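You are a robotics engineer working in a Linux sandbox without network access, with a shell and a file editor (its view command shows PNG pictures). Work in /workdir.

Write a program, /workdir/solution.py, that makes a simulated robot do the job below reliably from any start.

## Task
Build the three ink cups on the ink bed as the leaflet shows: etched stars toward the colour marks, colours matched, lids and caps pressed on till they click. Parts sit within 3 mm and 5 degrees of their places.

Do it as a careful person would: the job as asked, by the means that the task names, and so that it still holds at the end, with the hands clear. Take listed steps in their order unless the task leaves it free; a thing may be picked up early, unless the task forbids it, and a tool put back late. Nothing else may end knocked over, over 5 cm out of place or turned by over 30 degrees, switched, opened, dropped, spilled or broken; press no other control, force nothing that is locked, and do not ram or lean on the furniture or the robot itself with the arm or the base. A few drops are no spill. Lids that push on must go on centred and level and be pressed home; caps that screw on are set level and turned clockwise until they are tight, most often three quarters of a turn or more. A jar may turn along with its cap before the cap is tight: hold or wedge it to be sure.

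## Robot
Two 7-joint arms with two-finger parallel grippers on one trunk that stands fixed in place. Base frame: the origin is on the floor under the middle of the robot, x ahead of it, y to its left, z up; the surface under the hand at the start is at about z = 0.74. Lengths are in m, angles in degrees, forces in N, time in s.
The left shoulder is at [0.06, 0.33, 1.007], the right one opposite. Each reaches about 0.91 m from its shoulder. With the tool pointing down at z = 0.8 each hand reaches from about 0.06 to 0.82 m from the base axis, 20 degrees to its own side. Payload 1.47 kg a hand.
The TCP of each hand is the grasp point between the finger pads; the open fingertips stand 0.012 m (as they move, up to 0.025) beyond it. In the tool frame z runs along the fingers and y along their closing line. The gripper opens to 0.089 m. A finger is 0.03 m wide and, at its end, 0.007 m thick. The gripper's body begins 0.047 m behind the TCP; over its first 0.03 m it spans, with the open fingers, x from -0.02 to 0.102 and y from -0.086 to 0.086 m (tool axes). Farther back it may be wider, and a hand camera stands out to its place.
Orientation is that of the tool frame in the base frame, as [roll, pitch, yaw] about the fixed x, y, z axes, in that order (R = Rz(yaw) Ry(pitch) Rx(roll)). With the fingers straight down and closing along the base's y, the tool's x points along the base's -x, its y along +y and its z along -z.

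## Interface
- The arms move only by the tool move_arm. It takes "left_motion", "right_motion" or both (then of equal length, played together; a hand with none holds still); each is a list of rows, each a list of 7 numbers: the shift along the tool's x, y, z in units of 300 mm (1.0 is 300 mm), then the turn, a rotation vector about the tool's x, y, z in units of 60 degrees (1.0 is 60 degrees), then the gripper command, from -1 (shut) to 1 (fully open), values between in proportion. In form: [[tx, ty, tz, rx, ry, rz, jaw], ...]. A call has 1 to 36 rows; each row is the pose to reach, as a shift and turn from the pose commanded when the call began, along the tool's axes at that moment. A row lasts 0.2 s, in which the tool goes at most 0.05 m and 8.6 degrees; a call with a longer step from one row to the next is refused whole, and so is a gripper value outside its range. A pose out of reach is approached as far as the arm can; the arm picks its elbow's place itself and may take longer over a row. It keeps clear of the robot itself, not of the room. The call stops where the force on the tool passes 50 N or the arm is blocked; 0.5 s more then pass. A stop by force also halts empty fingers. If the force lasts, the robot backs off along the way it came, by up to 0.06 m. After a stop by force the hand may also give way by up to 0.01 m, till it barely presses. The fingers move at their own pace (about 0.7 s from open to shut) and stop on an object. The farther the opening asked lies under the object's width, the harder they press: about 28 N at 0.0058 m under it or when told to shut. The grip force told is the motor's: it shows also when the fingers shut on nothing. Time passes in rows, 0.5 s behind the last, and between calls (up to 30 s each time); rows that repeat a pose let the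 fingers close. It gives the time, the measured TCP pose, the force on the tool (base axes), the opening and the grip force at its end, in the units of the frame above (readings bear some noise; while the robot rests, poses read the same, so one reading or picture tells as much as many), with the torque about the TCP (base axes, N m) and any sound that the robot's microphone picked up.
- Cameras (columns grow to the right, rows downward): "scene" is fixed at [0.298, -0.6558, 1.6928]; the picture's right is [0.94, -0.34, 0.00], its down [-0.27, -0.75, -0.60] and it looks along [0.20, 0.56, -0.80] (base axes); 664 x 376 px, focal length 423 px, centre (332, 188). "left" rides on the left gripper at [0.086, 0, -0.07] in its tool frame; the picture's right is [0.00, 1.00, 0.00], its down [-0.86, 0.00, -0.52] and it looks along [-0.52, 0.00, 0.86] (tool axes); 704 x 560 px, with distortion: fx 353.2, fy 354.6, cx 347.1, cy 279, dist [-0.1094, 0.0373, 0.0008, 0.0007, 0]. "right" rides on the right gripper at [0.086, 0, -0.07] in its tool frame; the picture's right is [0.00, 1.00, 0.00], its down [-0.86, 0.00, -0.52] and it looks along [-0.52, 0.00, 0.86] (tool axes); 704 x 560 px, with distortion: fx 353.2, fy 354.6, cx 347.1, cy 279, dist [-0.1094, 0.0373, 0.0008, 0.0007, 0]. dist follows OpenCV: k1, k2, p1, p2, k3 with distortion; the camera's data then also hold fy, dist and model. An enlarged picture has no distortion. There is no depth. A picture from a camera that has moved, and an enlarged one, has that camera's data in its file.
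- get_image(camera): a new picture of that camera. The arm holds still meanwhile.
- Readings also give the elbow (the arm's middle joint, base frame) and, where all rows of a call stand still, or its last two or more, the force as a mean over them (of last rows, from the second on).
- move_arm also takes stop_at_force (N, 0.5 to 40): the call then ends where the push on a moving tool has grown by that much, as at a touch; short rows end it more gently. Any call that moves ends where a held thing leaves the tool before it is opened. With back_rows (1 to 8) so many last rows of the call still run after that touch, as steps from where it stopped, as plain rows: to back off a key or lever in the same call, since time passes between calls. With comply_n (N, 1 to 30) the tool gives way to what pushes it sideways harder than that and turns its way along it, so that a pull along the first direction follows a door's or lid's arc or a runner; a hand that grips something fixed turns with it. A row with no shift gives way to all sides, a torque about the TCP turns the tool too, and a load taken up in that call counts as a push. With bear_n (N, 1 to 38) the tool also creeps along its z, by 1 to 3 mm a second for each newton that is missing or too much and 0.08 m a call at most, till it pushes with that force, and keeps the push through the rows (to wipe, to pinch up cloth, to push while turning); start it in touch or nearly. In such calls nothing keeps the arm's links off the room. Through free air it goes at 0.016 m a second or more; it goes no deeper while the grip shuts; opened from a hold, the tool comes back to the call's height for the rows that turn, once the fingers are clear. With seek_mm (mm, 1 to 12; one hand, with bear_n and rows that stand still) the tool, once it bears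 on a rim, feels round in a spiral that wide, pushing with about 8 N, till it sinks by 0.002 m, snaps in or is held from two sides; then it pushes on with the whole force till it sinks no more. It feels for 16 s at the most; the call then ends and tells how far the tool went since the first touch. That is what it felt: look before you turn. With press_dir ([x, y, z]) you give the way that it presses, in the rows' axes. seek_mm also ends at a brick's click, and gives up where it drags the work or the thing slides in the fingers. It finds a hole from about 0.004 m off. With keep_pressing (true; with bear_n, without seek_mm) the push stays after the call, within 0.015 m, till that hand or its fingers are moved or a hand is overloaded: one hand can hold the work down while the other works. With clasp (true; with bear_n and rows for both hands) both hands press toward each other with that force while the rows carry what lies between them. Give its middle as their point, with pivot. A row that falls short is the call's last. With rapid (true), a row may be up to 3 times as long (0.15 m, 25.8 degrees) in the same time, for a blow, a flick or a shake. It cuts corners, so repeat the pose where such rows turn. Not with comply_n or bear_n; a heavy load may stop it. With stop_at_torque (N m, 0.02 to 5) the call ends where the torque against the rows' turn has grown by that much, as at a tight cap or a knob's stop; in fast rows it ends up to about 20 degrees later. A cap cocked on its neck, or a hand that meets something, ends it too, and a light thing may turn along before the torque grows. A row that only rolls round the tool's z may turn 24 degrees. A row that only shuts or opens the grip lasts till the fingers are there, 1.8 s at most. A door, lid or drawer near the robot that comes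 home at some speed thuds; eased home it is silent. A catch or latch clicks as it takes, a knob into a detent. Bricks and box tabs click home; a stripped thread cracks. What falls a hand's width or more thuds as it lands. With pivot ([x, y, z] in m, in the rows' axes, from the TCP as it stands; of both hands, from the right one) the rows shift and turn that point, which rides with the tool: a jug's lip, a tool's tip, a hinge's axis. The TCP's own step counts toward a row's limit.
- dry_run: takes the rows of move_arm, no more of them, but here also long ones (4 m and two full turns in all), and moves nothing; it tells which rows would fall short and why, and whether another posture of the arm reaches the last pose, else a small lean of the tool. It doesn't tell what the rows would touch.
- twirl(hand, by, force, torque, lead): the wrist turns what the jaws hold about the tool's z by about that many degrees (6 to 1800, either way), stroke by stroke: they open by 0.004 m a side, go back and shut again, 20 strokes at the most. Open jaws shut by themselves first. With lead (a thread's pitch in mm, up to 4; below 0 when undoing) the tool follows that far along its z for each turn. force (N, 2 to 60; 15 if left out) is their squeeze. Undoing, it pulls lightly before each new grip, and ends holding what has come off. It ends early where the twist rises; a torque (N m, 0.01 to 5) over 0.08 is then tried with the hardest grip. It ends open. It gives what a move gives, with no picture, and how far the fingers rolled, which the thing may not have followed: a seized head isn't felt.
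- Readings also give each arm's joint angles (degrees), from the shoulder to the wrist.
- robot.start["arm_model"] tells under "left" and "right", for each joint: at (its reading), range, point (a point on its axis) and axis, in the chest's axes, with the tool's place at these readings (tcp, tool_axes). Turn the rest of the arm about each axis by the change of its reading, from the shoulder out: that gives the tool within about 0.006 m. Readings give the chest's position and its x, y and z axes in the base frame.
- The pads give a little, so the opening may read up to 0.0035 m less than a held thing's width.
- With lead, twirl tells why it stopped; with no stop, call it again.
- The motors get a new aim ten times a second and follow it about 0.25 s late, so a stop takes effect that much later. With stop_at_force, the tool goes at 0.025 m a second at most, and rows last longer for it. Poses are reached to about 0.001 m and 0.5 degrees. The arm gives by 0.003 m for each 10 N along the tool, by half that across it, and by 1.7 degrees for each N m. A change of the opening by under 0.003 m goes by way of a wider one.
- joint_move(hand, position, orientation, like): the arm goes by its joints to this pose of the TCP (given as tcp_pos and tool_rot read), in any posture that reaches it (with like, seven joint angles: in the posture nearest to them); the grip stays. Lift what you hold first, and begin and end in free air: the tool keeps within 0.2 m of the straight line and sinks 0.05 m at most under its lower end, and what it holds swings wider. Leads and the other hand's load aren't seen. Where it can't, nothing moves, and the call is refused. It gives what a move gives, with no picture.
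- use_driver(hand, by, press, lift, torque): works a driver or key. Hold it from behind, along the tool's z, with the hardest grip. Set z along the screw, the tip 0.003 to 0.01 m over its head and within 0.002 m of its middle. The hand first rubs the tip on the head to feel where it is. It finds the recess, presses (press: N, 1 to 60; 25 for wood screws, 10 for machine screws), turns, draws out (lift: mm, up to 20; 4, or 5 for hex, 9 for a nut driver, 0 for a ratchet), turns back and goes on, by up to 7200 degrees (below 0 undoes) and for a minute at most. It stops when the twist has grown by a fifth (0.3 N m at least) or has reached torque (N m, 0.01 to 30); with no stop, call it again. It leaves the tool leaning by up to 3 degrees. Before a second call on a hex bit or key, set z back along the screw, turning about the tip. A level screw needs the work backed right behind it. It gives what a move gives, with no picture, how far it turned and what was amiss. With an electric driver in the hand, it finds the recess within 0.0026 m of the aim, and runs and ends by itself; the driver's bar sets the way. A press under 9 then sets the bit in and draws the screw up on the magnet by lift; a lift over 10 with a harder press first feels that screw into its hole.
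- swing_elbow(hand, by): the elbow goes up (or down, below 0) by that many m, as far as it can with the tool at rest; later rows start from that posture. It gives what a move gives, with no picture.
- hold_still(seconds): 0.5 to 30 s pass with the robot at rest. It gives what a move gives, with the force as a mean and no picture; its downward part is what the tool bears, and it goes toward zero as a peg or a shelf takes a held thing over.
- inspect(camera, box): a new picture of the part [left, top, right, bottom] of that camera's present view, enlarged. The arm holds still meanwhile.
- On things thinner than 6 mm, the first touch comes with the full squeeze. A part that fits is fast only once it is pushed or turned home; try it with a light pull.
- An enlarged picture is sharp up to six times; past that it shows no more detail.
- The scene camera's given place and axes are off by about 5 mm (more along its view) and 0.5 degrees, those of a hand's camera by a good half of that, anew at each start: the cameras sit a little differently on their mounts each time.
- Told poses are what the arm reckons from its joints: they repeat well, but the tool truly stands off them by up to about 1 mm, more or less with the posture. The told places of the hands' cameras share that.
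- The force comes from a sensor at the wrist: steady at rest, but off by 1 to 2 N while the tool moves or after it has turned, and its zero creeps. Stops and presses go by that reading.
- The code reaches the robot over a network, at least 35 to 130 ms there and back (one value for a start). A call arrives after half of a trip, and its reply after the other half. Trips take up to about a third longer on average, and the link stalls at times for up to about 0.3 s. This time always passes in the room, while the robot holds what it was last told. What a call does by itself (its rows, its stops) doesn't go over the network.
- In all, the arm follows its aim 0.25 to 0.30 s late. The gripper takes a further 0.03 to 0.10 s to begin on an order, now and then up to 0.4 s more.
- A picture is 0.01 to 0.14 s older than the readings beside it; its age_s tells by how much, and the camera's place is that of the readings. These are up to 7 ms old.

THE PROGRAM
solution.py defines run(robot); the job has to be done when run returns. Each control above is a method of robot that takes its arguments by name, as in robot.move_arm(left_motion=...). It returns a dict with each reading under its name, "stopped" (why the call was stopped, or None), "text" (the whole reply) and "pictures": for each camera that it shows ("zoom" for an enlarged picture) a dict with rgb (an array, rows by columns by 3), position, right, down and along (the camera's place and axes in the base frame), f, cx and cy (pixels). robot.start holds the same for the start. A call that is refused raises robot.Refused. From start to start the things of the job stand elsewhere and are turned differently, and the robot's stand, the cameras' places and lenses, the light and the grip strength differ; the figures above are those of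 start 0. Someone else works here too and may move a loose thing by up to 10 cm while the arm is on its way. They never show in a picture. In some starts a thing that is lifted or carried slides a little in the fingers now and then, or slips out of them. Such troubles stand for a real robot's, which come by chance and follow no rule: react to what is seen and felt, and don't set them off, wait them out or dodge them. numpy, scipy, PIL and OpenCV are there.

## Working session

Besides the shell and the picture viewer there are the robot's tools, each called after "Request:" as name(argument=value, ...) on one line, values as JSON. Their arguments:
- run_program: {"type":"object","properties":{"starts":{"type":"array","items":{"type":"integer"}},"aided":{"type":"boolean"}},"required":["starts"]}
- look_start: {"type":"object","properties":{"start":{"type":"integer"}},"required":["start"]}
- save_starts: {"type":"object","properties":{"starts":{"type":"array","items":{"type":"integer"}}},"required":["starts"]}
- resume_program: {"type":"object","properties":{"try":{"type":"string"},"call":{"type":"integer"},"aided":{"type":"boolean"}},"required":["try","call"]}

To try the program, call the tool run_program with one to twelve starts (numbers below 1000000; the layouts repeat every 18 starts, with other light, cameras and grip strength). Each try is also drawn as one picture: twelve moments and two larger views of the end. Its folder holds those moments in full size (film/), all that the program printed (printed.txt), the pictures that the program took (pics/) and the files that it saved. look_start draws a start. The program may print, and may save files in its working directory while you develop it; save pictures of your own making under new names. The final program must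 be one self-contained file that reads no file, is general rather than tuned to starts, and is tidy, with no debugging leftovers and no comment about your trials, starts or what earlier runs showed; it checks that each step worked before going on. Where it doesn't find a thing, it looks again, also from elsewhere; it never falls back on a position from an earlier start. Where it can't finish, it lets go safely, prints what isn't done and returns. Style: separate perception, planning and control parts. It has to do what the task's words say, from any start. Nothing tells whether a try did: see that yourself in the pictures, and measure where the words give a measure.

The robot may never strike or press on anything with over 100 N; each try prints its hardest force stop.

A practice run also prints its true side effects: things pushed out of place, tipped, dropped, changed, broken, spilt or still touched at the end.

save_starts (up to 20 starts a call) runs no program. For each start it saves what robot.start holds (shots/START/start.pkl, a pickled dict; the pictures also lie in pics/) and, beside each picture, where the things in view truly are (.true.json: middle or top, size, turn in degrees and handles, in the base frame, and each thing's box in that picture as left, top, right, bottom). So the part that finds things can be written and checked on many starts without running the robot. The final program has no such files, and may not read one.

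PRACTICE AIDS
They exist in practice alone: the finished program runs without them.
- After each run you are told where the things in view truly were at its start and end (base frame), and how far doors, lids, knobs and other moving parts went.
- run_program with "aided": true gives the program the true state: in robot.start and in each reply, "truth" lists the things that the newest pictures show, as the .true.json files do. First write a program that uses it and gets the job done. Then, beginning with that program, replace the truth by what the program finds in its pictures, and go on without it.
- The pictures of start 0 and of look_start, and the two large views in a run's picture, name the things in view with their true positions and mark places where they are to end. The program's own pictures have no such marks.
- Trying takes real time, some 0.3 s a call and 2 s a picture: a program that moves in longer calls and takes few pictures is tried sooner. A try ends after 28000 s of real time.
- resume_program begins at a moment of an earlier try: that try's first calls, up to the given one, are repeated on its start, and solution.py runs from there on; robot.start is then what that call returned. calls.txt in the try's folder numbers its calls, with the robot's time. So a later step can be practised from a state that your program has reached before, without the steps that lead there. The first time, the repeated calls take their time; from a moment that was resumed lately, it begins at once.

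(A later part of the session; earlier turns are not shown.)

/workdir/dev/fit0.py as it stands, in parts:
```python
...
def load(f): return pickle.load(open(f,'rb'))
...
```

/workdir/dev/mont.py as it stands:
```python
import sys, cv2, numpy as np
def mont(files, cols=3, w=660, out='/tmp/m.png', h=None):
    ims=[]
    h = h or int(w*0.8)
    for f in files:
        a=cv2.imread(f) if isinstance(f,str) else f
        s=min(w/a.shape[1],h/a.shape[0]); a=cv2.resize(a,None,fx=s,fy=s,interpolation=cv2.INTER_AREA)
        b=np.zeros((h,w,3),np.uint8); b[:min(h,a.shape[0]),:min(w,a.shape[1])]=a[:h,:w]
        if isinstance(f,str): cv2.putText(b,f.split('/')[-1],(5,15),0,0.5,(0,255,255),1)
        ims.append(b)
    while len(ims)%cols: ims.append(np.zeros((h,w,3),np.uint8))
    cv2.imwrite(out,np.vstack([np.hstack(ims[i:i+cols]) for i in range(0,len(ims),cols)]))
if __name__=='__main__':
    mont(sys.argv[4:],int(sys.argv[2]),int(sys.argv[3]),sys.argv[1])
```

View /tmp/m1.png

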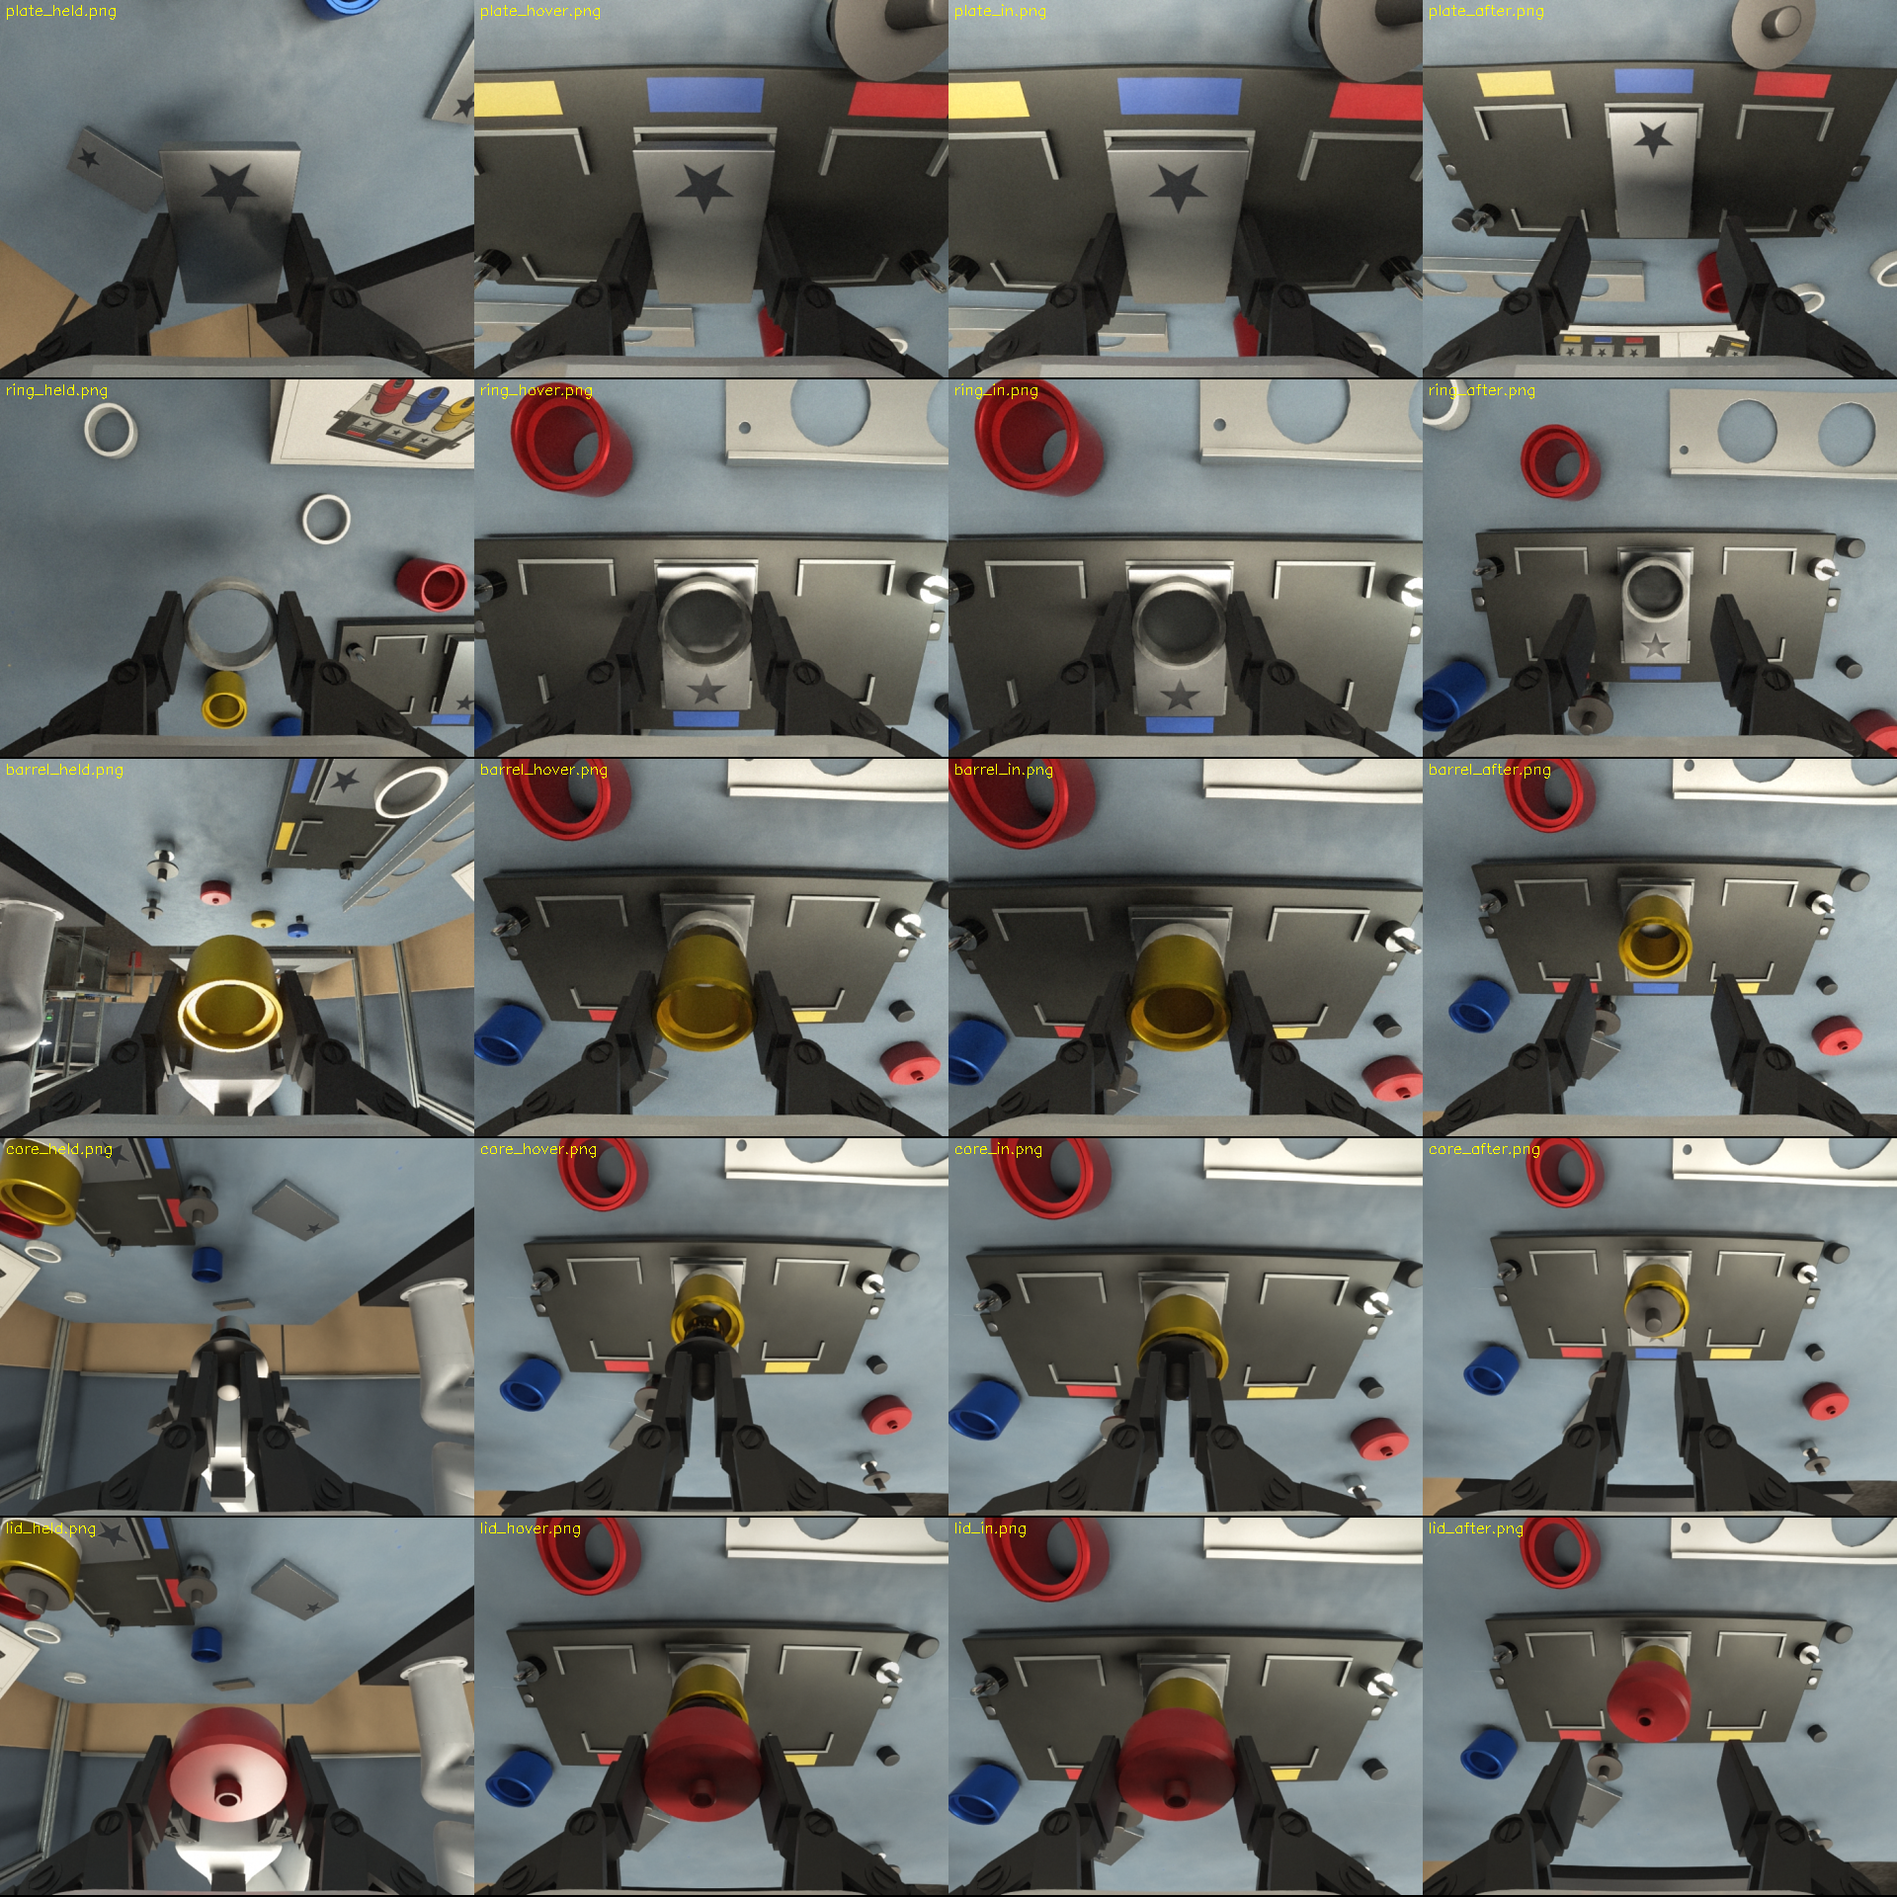

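View /tmp/m2.png

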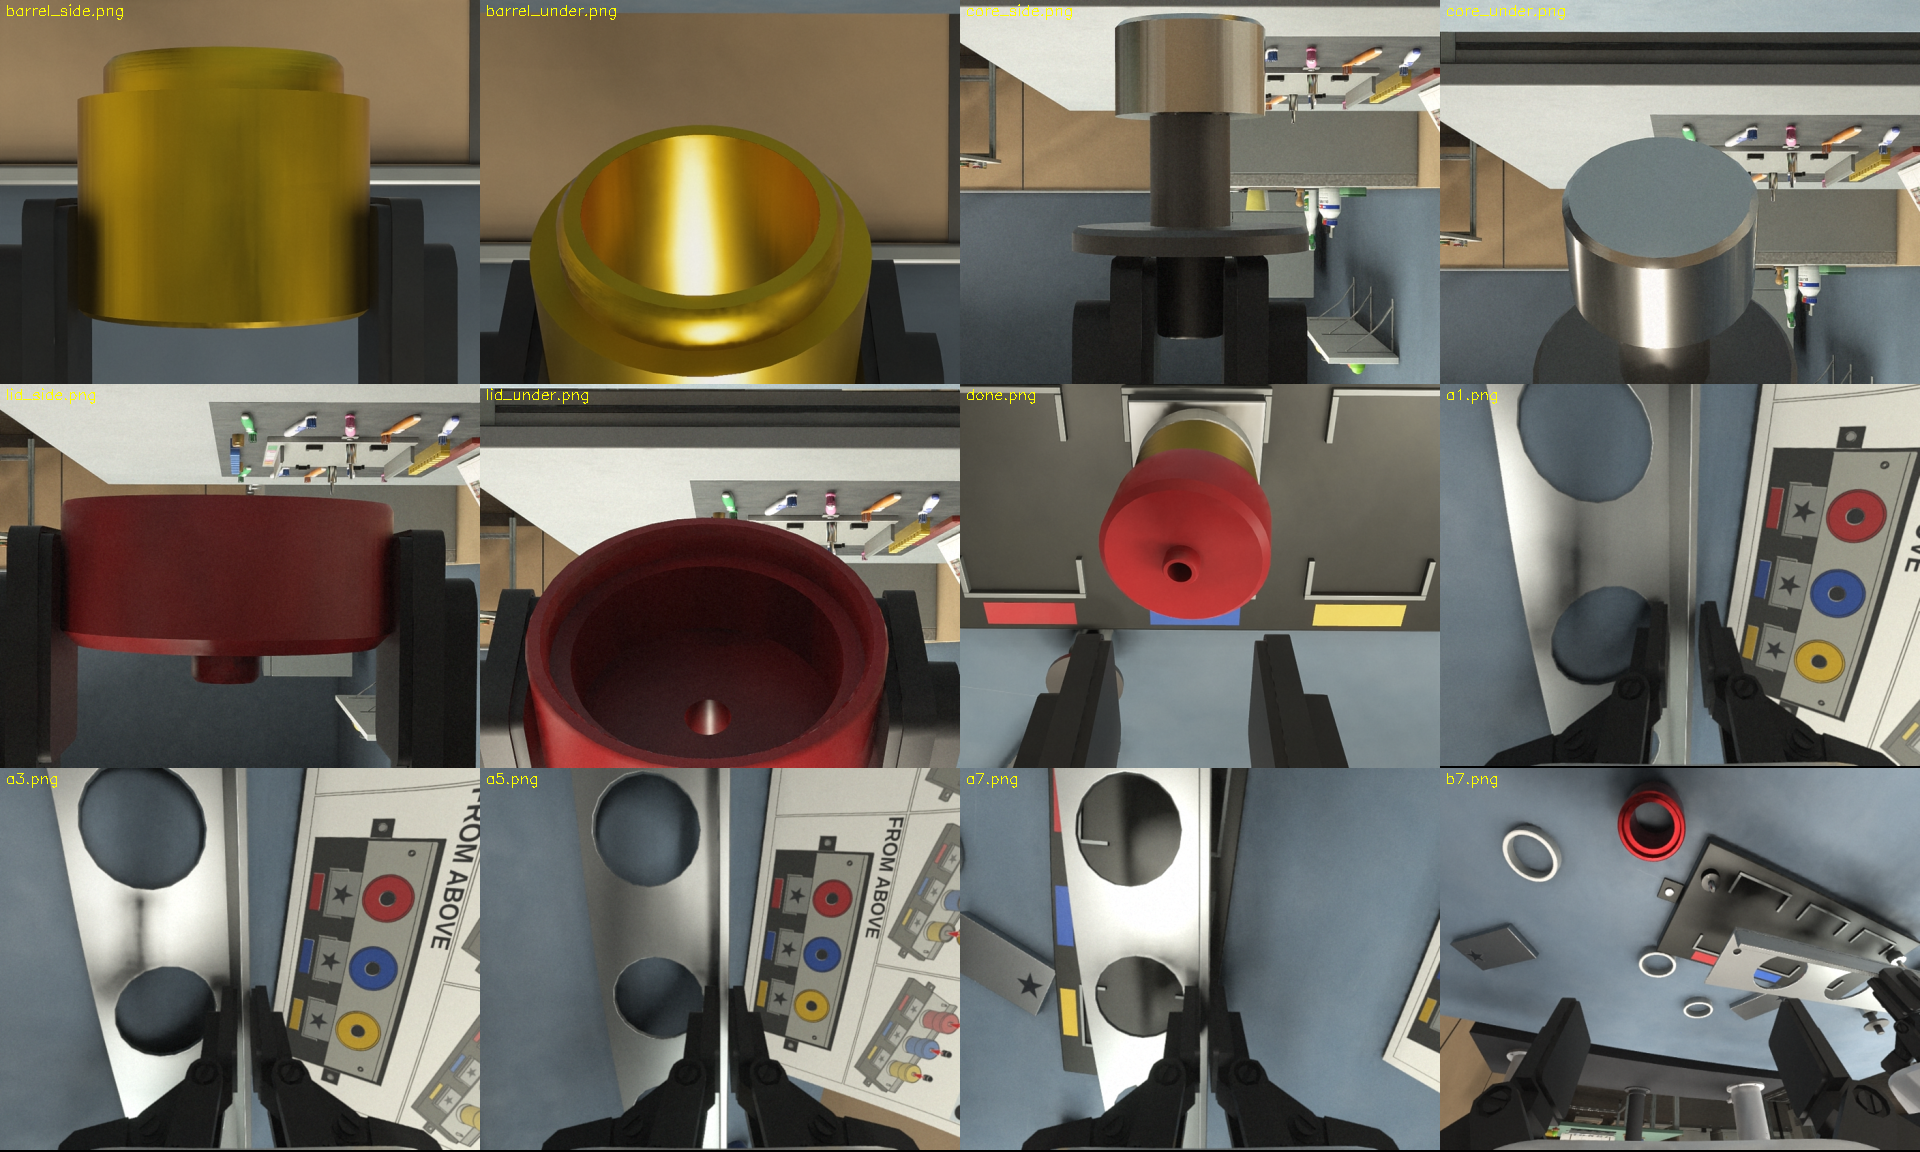

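View /workdir/runs/004_start0/leaf_all.png

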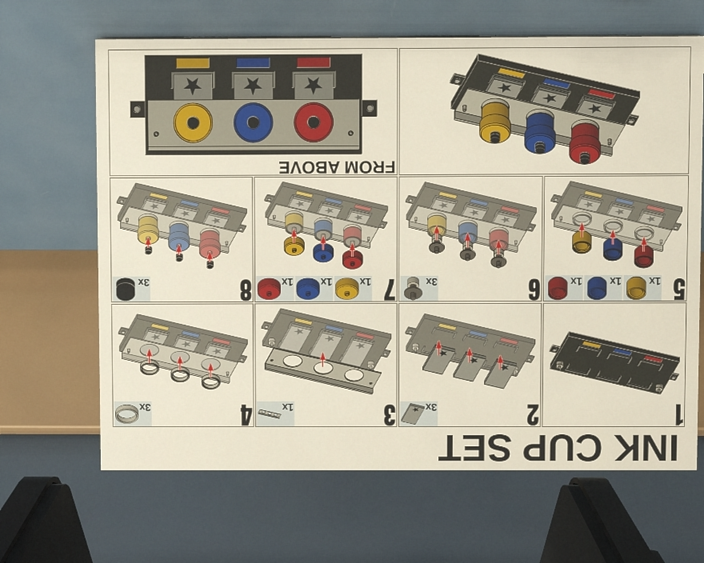

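```bash
cd /workdir; cat runs/008_start10/solution.py | sed -n '55,200p'; cat runs/009_start0/solution.py | sed -n '62,200p'; cat runs/009_start0/calls.txt | head -30; python3 - <<'E'
import pickle
s=pickle.load(open('shots/0/start.pkl','rb'))
for k,v in s.items():
    if k not in('pictures',): print(k, str(v)[:1500])
print({k:(v if k!='rgb' else v.shape) for k,v in s['pictures']['left'].items()})
E
```

```text
        T = s.truth['things'] if isinstance(s.truth, dict) else s.truth
        return min((t for t in T if t['name'] == name), key=lambda t: np.linalg.norm(np.array(t['centre'][:2]) * 1000 - near[:2]))
    def say(s, tag=''):
        extra = [l[:170] for l in s.rep['text'].split('\n') if not l.startswith(('left_', 'right_', 'chest', 'clock')) and 'joints allow' not in l]
        print(tag, s.h, np.round(s.pose, 1), 'dev', np.round((s.pose - s.cmd)[:3], 1), 'F', s.F, 'T', s.rep[s.h + '_wrist_torque'], 'w %.1f' % s.w, s.rep[s.h + '_gripper_force'], extra, [k for k in s.rep if not k.startswith(('left', 'right', 'chest', 'clock', 'text', 'stopped', 'truth', 'pictures'))])
def keep(name, pic):
    cv2.imwrite(name + '.png', pic['rgb'][:, :, ::-1])
    pickle.dump(pic, open(name + '.pkl', 'wb'))
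def grasp(c, base, tip, w, az, tilt):
    R = attitude(az, tilt); s = np.sin(np.radians(tilt)); rise = min(2.5, 15 * s); k = 15 - rise / max(s, 1e-6) if s > 0 else 0
    return np.r_[np.array([c[0], c[1], base + tip + rise]) - R @ [-k, 0, ext(w)], az, tilt, 0]
def run(robot):
    R = Arm(robot, 'right'); L = Arm(robot, 'left')
    f = R.thing('cup frame', np.array([800,0])); print(f)
    psi = f['yaw'] + 90; c = np.array(f['centre']) * 1000; u = np.array([np.cos(np.radians(psi)), np.sin(np.radians(psi)), 0])
    rib = c + 33.7 * u; rib[2] = 740
    for roll in range(0, 50):
        tilt = 15; az = psi + 90; A = attitude(az, tilt, -roll)
        low = min((A @ [x, y, ext(16)])[2] for x in (-15, 15) for y in (-15, 15))
        mid = A @ [-3, 0, ext(16)]; z = 740 + 3.5 - low
        t = (755 - (z + mid[2])) / -A[2, 2]; P = mid - t * A[:, 2]
        q = np.r_[rib[:2] - P[:2], z, az, tilt, -roll]
        if stretch(-1, q) < 644: break
    print('roll', roll, q, stretch(-1, q), t)
    L.go([450, 330, 1000, -90, 0, 0]); L.go(L.aim(rib + [-30, 0, 20], 90, -25, 260)); L.say('watch')
    pre = q + [-20, -8, 30, 0, 0, 0]
    R.go([600, -100, 950, az, tilt, -roll], pre, w=16); R.say('pre'); R.shot('a0'); L.shot('b0', [200, 160, 500, 400])
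    R.go(q + [0, 0, 15, 0, 0, 0]); R.go(q, step=5, stop_at_force=5); R.say('down'); R.shot('a1'); L.shot('b1', [200, 160, 500, 400])
    R.grip(0); R.say('shut'); R.shot('a2'); L.shot('b2', [200, 160, 500, 400]); print(L.thing('cup frame', c))
    for k in range(3):
        R.go(R.cmd + [-4 - 4 * k, 0, 17, 0, 0, 0], step=4); R.say('up'); R.shot('a%d' % (3 + k)); L.shot('b%d' % (3 + k), [200, 160, 500, 400]); print(L.thing('cup frame', c))
    R.go([700, -30, 860, az, tilt, 0]); R.say('level'); R.shot('a6'); L.shot('b6'); print(L.thing('cup frame', c))
    R.read(robot.hold_still(seconds=10)); R.say('later'); R.shot('a7'); L.shot('b7'); print(L.thing('cup frame', c))
    pickle.dump(pic, open(name + '.pkl', 'wb'))
def grasp(c, base, tip, w, az, tilt):
    R = attitude(az, tilt); s = np.sin(np.radians(tilt)); rise = min(2.5, 15 * s); k = 15 - rise / max(s, 1e-6) if s > 0 else 0
    return np.r_[np.array([c[0], c[1], base + tip + rise]) - R @ [-k, 0, ext(w)], az, tilt, 0]
def run(robot):
    R = Arm(robot, 'right'); L = Arm(robot, 'left')
    def park(A): A.go(np.r_[A.cmd[:2], 960], [380, 360 * A.side, 1000, 0, 0, 0])
    def pick(A, c, base, tip, w, az, tilt):
        q = grasp(c, base, tip, w, az, tilt)
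        A.go(np.r_[A.cmd[:2], max(A.cmd[2], 900)], np.r_[q[:2], 900, q[3:]], q + [0, 0, 40, 0, 0, 0], w=min(88, w + 16)); A.go(q, step=10)
        A.grip(0); A.say('grip'); A.go(q + [0, 0, 20, 0, 0, 0], np.r_[q[:2], 900]); A.say('lifted'); return q
    def show(A, B, name, drop):
        s = A.side
        A.go([520, 40 * s, 960, 90 * s, 0, 0])
        B.go(B.aim([520, 40 * s, 960 - drop], -90 * s, -59, 190)); B.say('viewer')
        p = B.shot(name + '_side', [270, 215, 424, 338]); p['other'] = A.pose; keep(name + '_side', p)
        A.go([520, 40 * s, 960, 90 * s, -45, 0]); p = B.shot(name + '_under', [270, 190, 424, 313]); p['other'] = A.pose; keep(name + '_under', p)
        A.shot(name + '_held')
        park(B); A.go([520, 40 * s, 960, 0, 0, 0])
    def put(A, name, c, base, tip, w, az, tilt, force, above=22):
        q = grasp(c, base, tip, w, az, tilt); print(name, 'goal', q.round(1))
        A.go(np.r_[q[:2], 920, q[3:]], q + [0, 0, above, 0, 0, 0]); A.say('hover'); A.shot(name + '_hover')
        for f in force:
            A.go(q - [0, 0, 14, 0, 0, 0], step=2, stop_at_force=f); A.say('  push %g' % f)
        A.shot(name + '_in'); A.grip(w + 12); A.say('open'); A.up(60); A.shot(name + '_after')
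    park(R); park(L)
    pick(L, (483.3, 337.5), 739.2, 3, 56, -29, 0)
    put(L, 'plate', (650.4, -88), 753.6, 3, 56, -180 + 180, 0, [4], 8) if False else None
    q = L.cmd.copy(); L.shot('plate_held')
    L.go([560, 100, 900, 0, 0, 0]); L.go([560, 100, 900, -179.9, 0, 0], [650.4, 0, 900]); 
    put(L, 'plate', (650.4, 0), 753.6, 3, 56, -180, 0, [4], 10)
    pick(L, (773.8, 279.6), 739.2, 4, 50, 0, 20); L.shot('ring_held')
    put(L, 'ring', (670.4, 0), 763.6, 4, 50, 0, 20, [4], 10)
    pick(L, (629.4, 288.6), 739.2, 25, 50, 0, 0); show(L, R, 'barrel', 25)
    put(L, 'barrel', (670.4, 0), 770.6, 25, 50, 0, 0, [4, 8]); park(L)
    pick(R, (429.4, -124.3), 740.3, 40, 12, 0, 0); show(R, L, 'core', 35)
    put(R, 'core', (670.5, 0.95), 773.5, 40, 12, 0, 0, [4], 45)
    pick(R, (491, -247.6), 740.3, 5, 57, 0, 0); show(R, L, 'lid', 15)
    put(R, 'lid', (670.5, 0.95), 808, 5, 57, 0, 0, [4, 6, 8, 10, 10], 30)
    pick(R, (687, -394), 740.3, 3, 18, 0, 0); show(R, L, 'cap', 20)
    put(R, 'cap', (670.5, 0.95), 831, 3, 18, 0, 0, [3, 5, 6, 8])
    R.go(R.aim([670, 0, 800], 0, -25, 200)); R.shot('done', [200, 160, 500, 400])
1 5.8 s move_arm
2 11.6 s move_arm
3 14.0 s move_arm
4 15.4 s move_arm
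5 17.1 s move_arm
6 18.7 s move_arm
7 18.7 s get_image
8 20.5 s move_arm
9 26.7 s move_arm
10 28.9 s move_arm
11 28.9 s get_image
12 30.6 s move_arm
13 30.7 s get_image
14 32.5 s move_arm
15 33.6 s move_arm
16 33.7 s get_image
17 41.1 s move_arm
18 42.5 s move_arm
19 44.2 s move_arm
20 46.4 s move_arm
21 46.5 s get_image
22 49.9 s move_arm
23 49.9 s get_image
24 51.6 s move_arm
25 51.7 s get_image
26 52.7 s move_arm
27 53.7 s move_arm
28 53.8 s get_image
29 56.4 s move_arm
30 57.8 s move_arm
stopped None
text clock: 0.0
left_tcp_pos: [0.4276, 0.1773, 1.0106]
left_tool_rot: [-180.0, 0.0, 180.0]
left_contact_force: [0.0, 0.0, 0.0]
left_wrist_torque: [0.0, 0.0, 0.0]
left_grip_width: 0.0888
left_gripper_force: 0.0
left_joint angles: [38.9, -15.8, -14.6, 125.5, -4.2, 69.8, -153.7]
left_elbow: [0.0439, 0.36, 1.3031]
right_tcp_pos: [0.4462, -0.1229, 1.0254]
right_tool_rot: [-180.0, 0.0, 180.0]
right_contact_force: [0.0, 0.0, 0.0]
right_wrist_torque: [0.0, 0.0, 0.0]
right_grip_width: 0.0888
right_gripper_force: 0.0
right_joint angles: [42.5, -8.0, -13.4, 115.8, -2.0, 72.0, -150.2]
right_elbow: [0.075, -0.332, 1.3041]
chest position: [0.0002, -0.0002, 1.0071]
chest axes: [[1.0, 0.0, 0.0], [0.0, 1.0, 0.0], [0.0, 0.0, 1.0]]
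clock 0.0
left_tcp_pos [0.4276, 0.1773, 1.0106]
left_tool_rot [-180.0, 0.0, 180.0]
left_contact_force [0.0, 0.0, 0.0]
left_wrist_torque [0.0, 0.0, 0.0]
left_grip_width 0.0888
left_gripper_force 0.0
left_joint angles [38.9, -15.8, -14.6, 125.5, -4.2, 69.8, -153.7]
left_elbow [0.0439, 0.36, 1.3031]
right_tcp_pos [0.4462, -0.1229, 1.0254]
right_tool_rot [-180.0, 0.0, 180.0]
right_contact_force [0.0, 0.0, 0.0]
right_wrist_torque [0.0, 0.0, 0.0]
right_grip_width 0.0888
right_gripper_force 0.0
right_joint angles [42.5, -8.0, -13.4, 115.8, -2.0, 72.0, -150.2]
right_elbow [0.075, -0.332, 1.3041]
chest position [0.0002, -0.0002, 1.0071]
chest axes [[1.0, 0.0, 0.0], [0.0, 1.0, 0.0], [0.0, 0.0, 1.0]]
arm_model {'left': {'at': [38.86, -15.78, -14.63, 125.5, -4.22, 69.81, -153.75], 'range': [[-175.0, 175.0], [-116.0, 118.0], [-175.0, 175.0], [-3.0, 181.0], [-175.0, 175.0], [-95.0, 178.0], [-175.0, 175.0]], 'point': [[0.06, 0.33, 0.0], [0.06, 0.33, 0.0], [-0.002, 0.38, 0.282], [0.0444, 0.3596, 0.2958], [0.3592, 0.2109, 0.2503], [0.3592, 0.2109, 0.2503], [0.4275, 0.1774, 0.1534]], 'axis': [[0.0, 0.0, -1.0], [0.6275, 0.7786, 0.0], [0.2117, -0.1706, -0.9623], [0.4179, 0.9059, -0.0687], [-0.8422, 0.4146, 0.3446], [0.4418, 0.8971, 0.0004], [-0.0007, -0.0001, 1.0]], 'slides': [False, False, False, False, False, False, False], 'tcp': [0.4276, 0.1774, 0.0036], 'tool_axes': [[-1.0, -0.0006, -0.0007], [-0.0006, 1.0, 0.0001], [0.0007, 0.0001, -1.0]]}, 'right': {'at': [42.49, -7.99, -13.4, 115.77, -1.96, 72.0, -150.19], 'range': [[-175.0, 175.0], [-116.0, 118.0], [-175.0, 175.0], [-3.0, 181.0], [-175.0, 175.0], [-95.0, 178.0], [-175.0, 175.0]], 'point': [[0.06, -0.33, 0.0], [0.06, -0.33, 0.0], [0.03, -0.3575, 0.2902], [0.0755, -0.3323, 0.2973], [0.3802, -0.1607, 0.2652], [0.3802, -0.1607, 0.2652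], [0.4461, -0.1229, 0.1682]], 'axis': [[0.0, 0.0, 1.0], [-0.6755, 0.7374, 0.0], [-0.1025, -0.0939, 0.9903], [-0.4879, 0.8723, 0.0322], [0.8252, 0.473, -0.3087], [-0.4974, 0.8675, -0.0003], [0.0004, -0.0001, -1.0]], 'slides': [False, False, False, False, False, False, False], 'tcp': [0.4462, -0.123, 0.0184], 'tool_axes': [[-1.0, -0.0003, -0.0004], [-0.0003, 1.0, -0.0001], [0.0004, -0.0001, -1.0]]}}
{'position': array([0.3415, 0.1776, 1.0783]), 'right': array([1.e-04, 1.e+00, 4.e-04]), 'down': array([ 8.559e-01, -2.000e-04,  5.171e-01]), 'along': array([ 5.171e-01,  3.000e-04, -8.559e-01]), 'f': 353.2, 'cx': 347.1, 'cy': 279.0, 'fy': 354.6, 'dist': array([-0.1094,  0.0373,  0.0008,  0.0007,  0.    ]), 'model': 'radial', 'age_s': 0.044, 'rgb': (560, 704, 3)}
```

```bash
cd /workdir; ls runs/003_start0 | tr '\n' ' '; python3 dev/mont.py /tmp/m1.png 3 660 $(for i in 1 3 5 7 9 11 13 15 17; do echo shots/$i/pics/000_scene.png; done); python3 - <<'E'
import json
for s in range(18):
    seen={}
    for c in ('scene','left','right'):
        for t in json.load(open(f'/workdir/shots/{s}/pics/000_{c}.true.json'))['things']:
            seen[(t['name'],tuple(t['centre']))]=t
    print(s,len(seen),[(t['centre'],t['size'],t['yaw'],t['tilt'],t['foot_top_z']) for t in seen.values() if 'leaf' in t['name']], [(t['centre'][:2],t['yaw']) for t in seen.values() if 'frame' in t['name']])
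E
```

```text
calls.txt film film.png leaf.pkl leaf.png leaf_z0.pkl leaf_z0.png leaf_z1.pkl leaf_z1.png leaf_z2.pkl leaf_z2.png leaf_z3.pkl leaf_z3.png leaf_z4.pkl leaf_z4.png pics printed.txt solution.py z_scene.pkl z_scene.png 0 16 [] [([0.797, -0.166], 90.0)]
1 16 [] [([0.833, -0.077], 72.0)]
2 16 [] [([0.801, -0.131], -92.0)]
3 16 [] [([0.798, 0.103], -90.0)]
4 16 [] [([0.785, -0.166], -86.0)]
5 16 [] [([0.798, -0.1], -90.0)]
6 16 [] [([0.771, 0.019], -91.0)]
7 16 [] [([0.798, 0.0], -90.0)]
8 16 [] [([0.783, -0.183], -83.0)]
9 16 [] [([0.807, -0.066], -101.0)]
10 16 [] [([0.829, -0.033], -83.0)]
11 16 [] [([0.787, -0.078], -80.0)]
12 16 [] [([0.816, -0.024], -93.0)]
13 16 [] [([0.78, 0.017], -97.0)]
14 16 [] [([0.773, 0.004], -96.0)]
15 16 [] [([0.78, -0.106], -99.0)]
16 16 [] [([0.8, -0.115], -93.0)]
17 16 [] [([0.772, -0.019], -83.0)]
```

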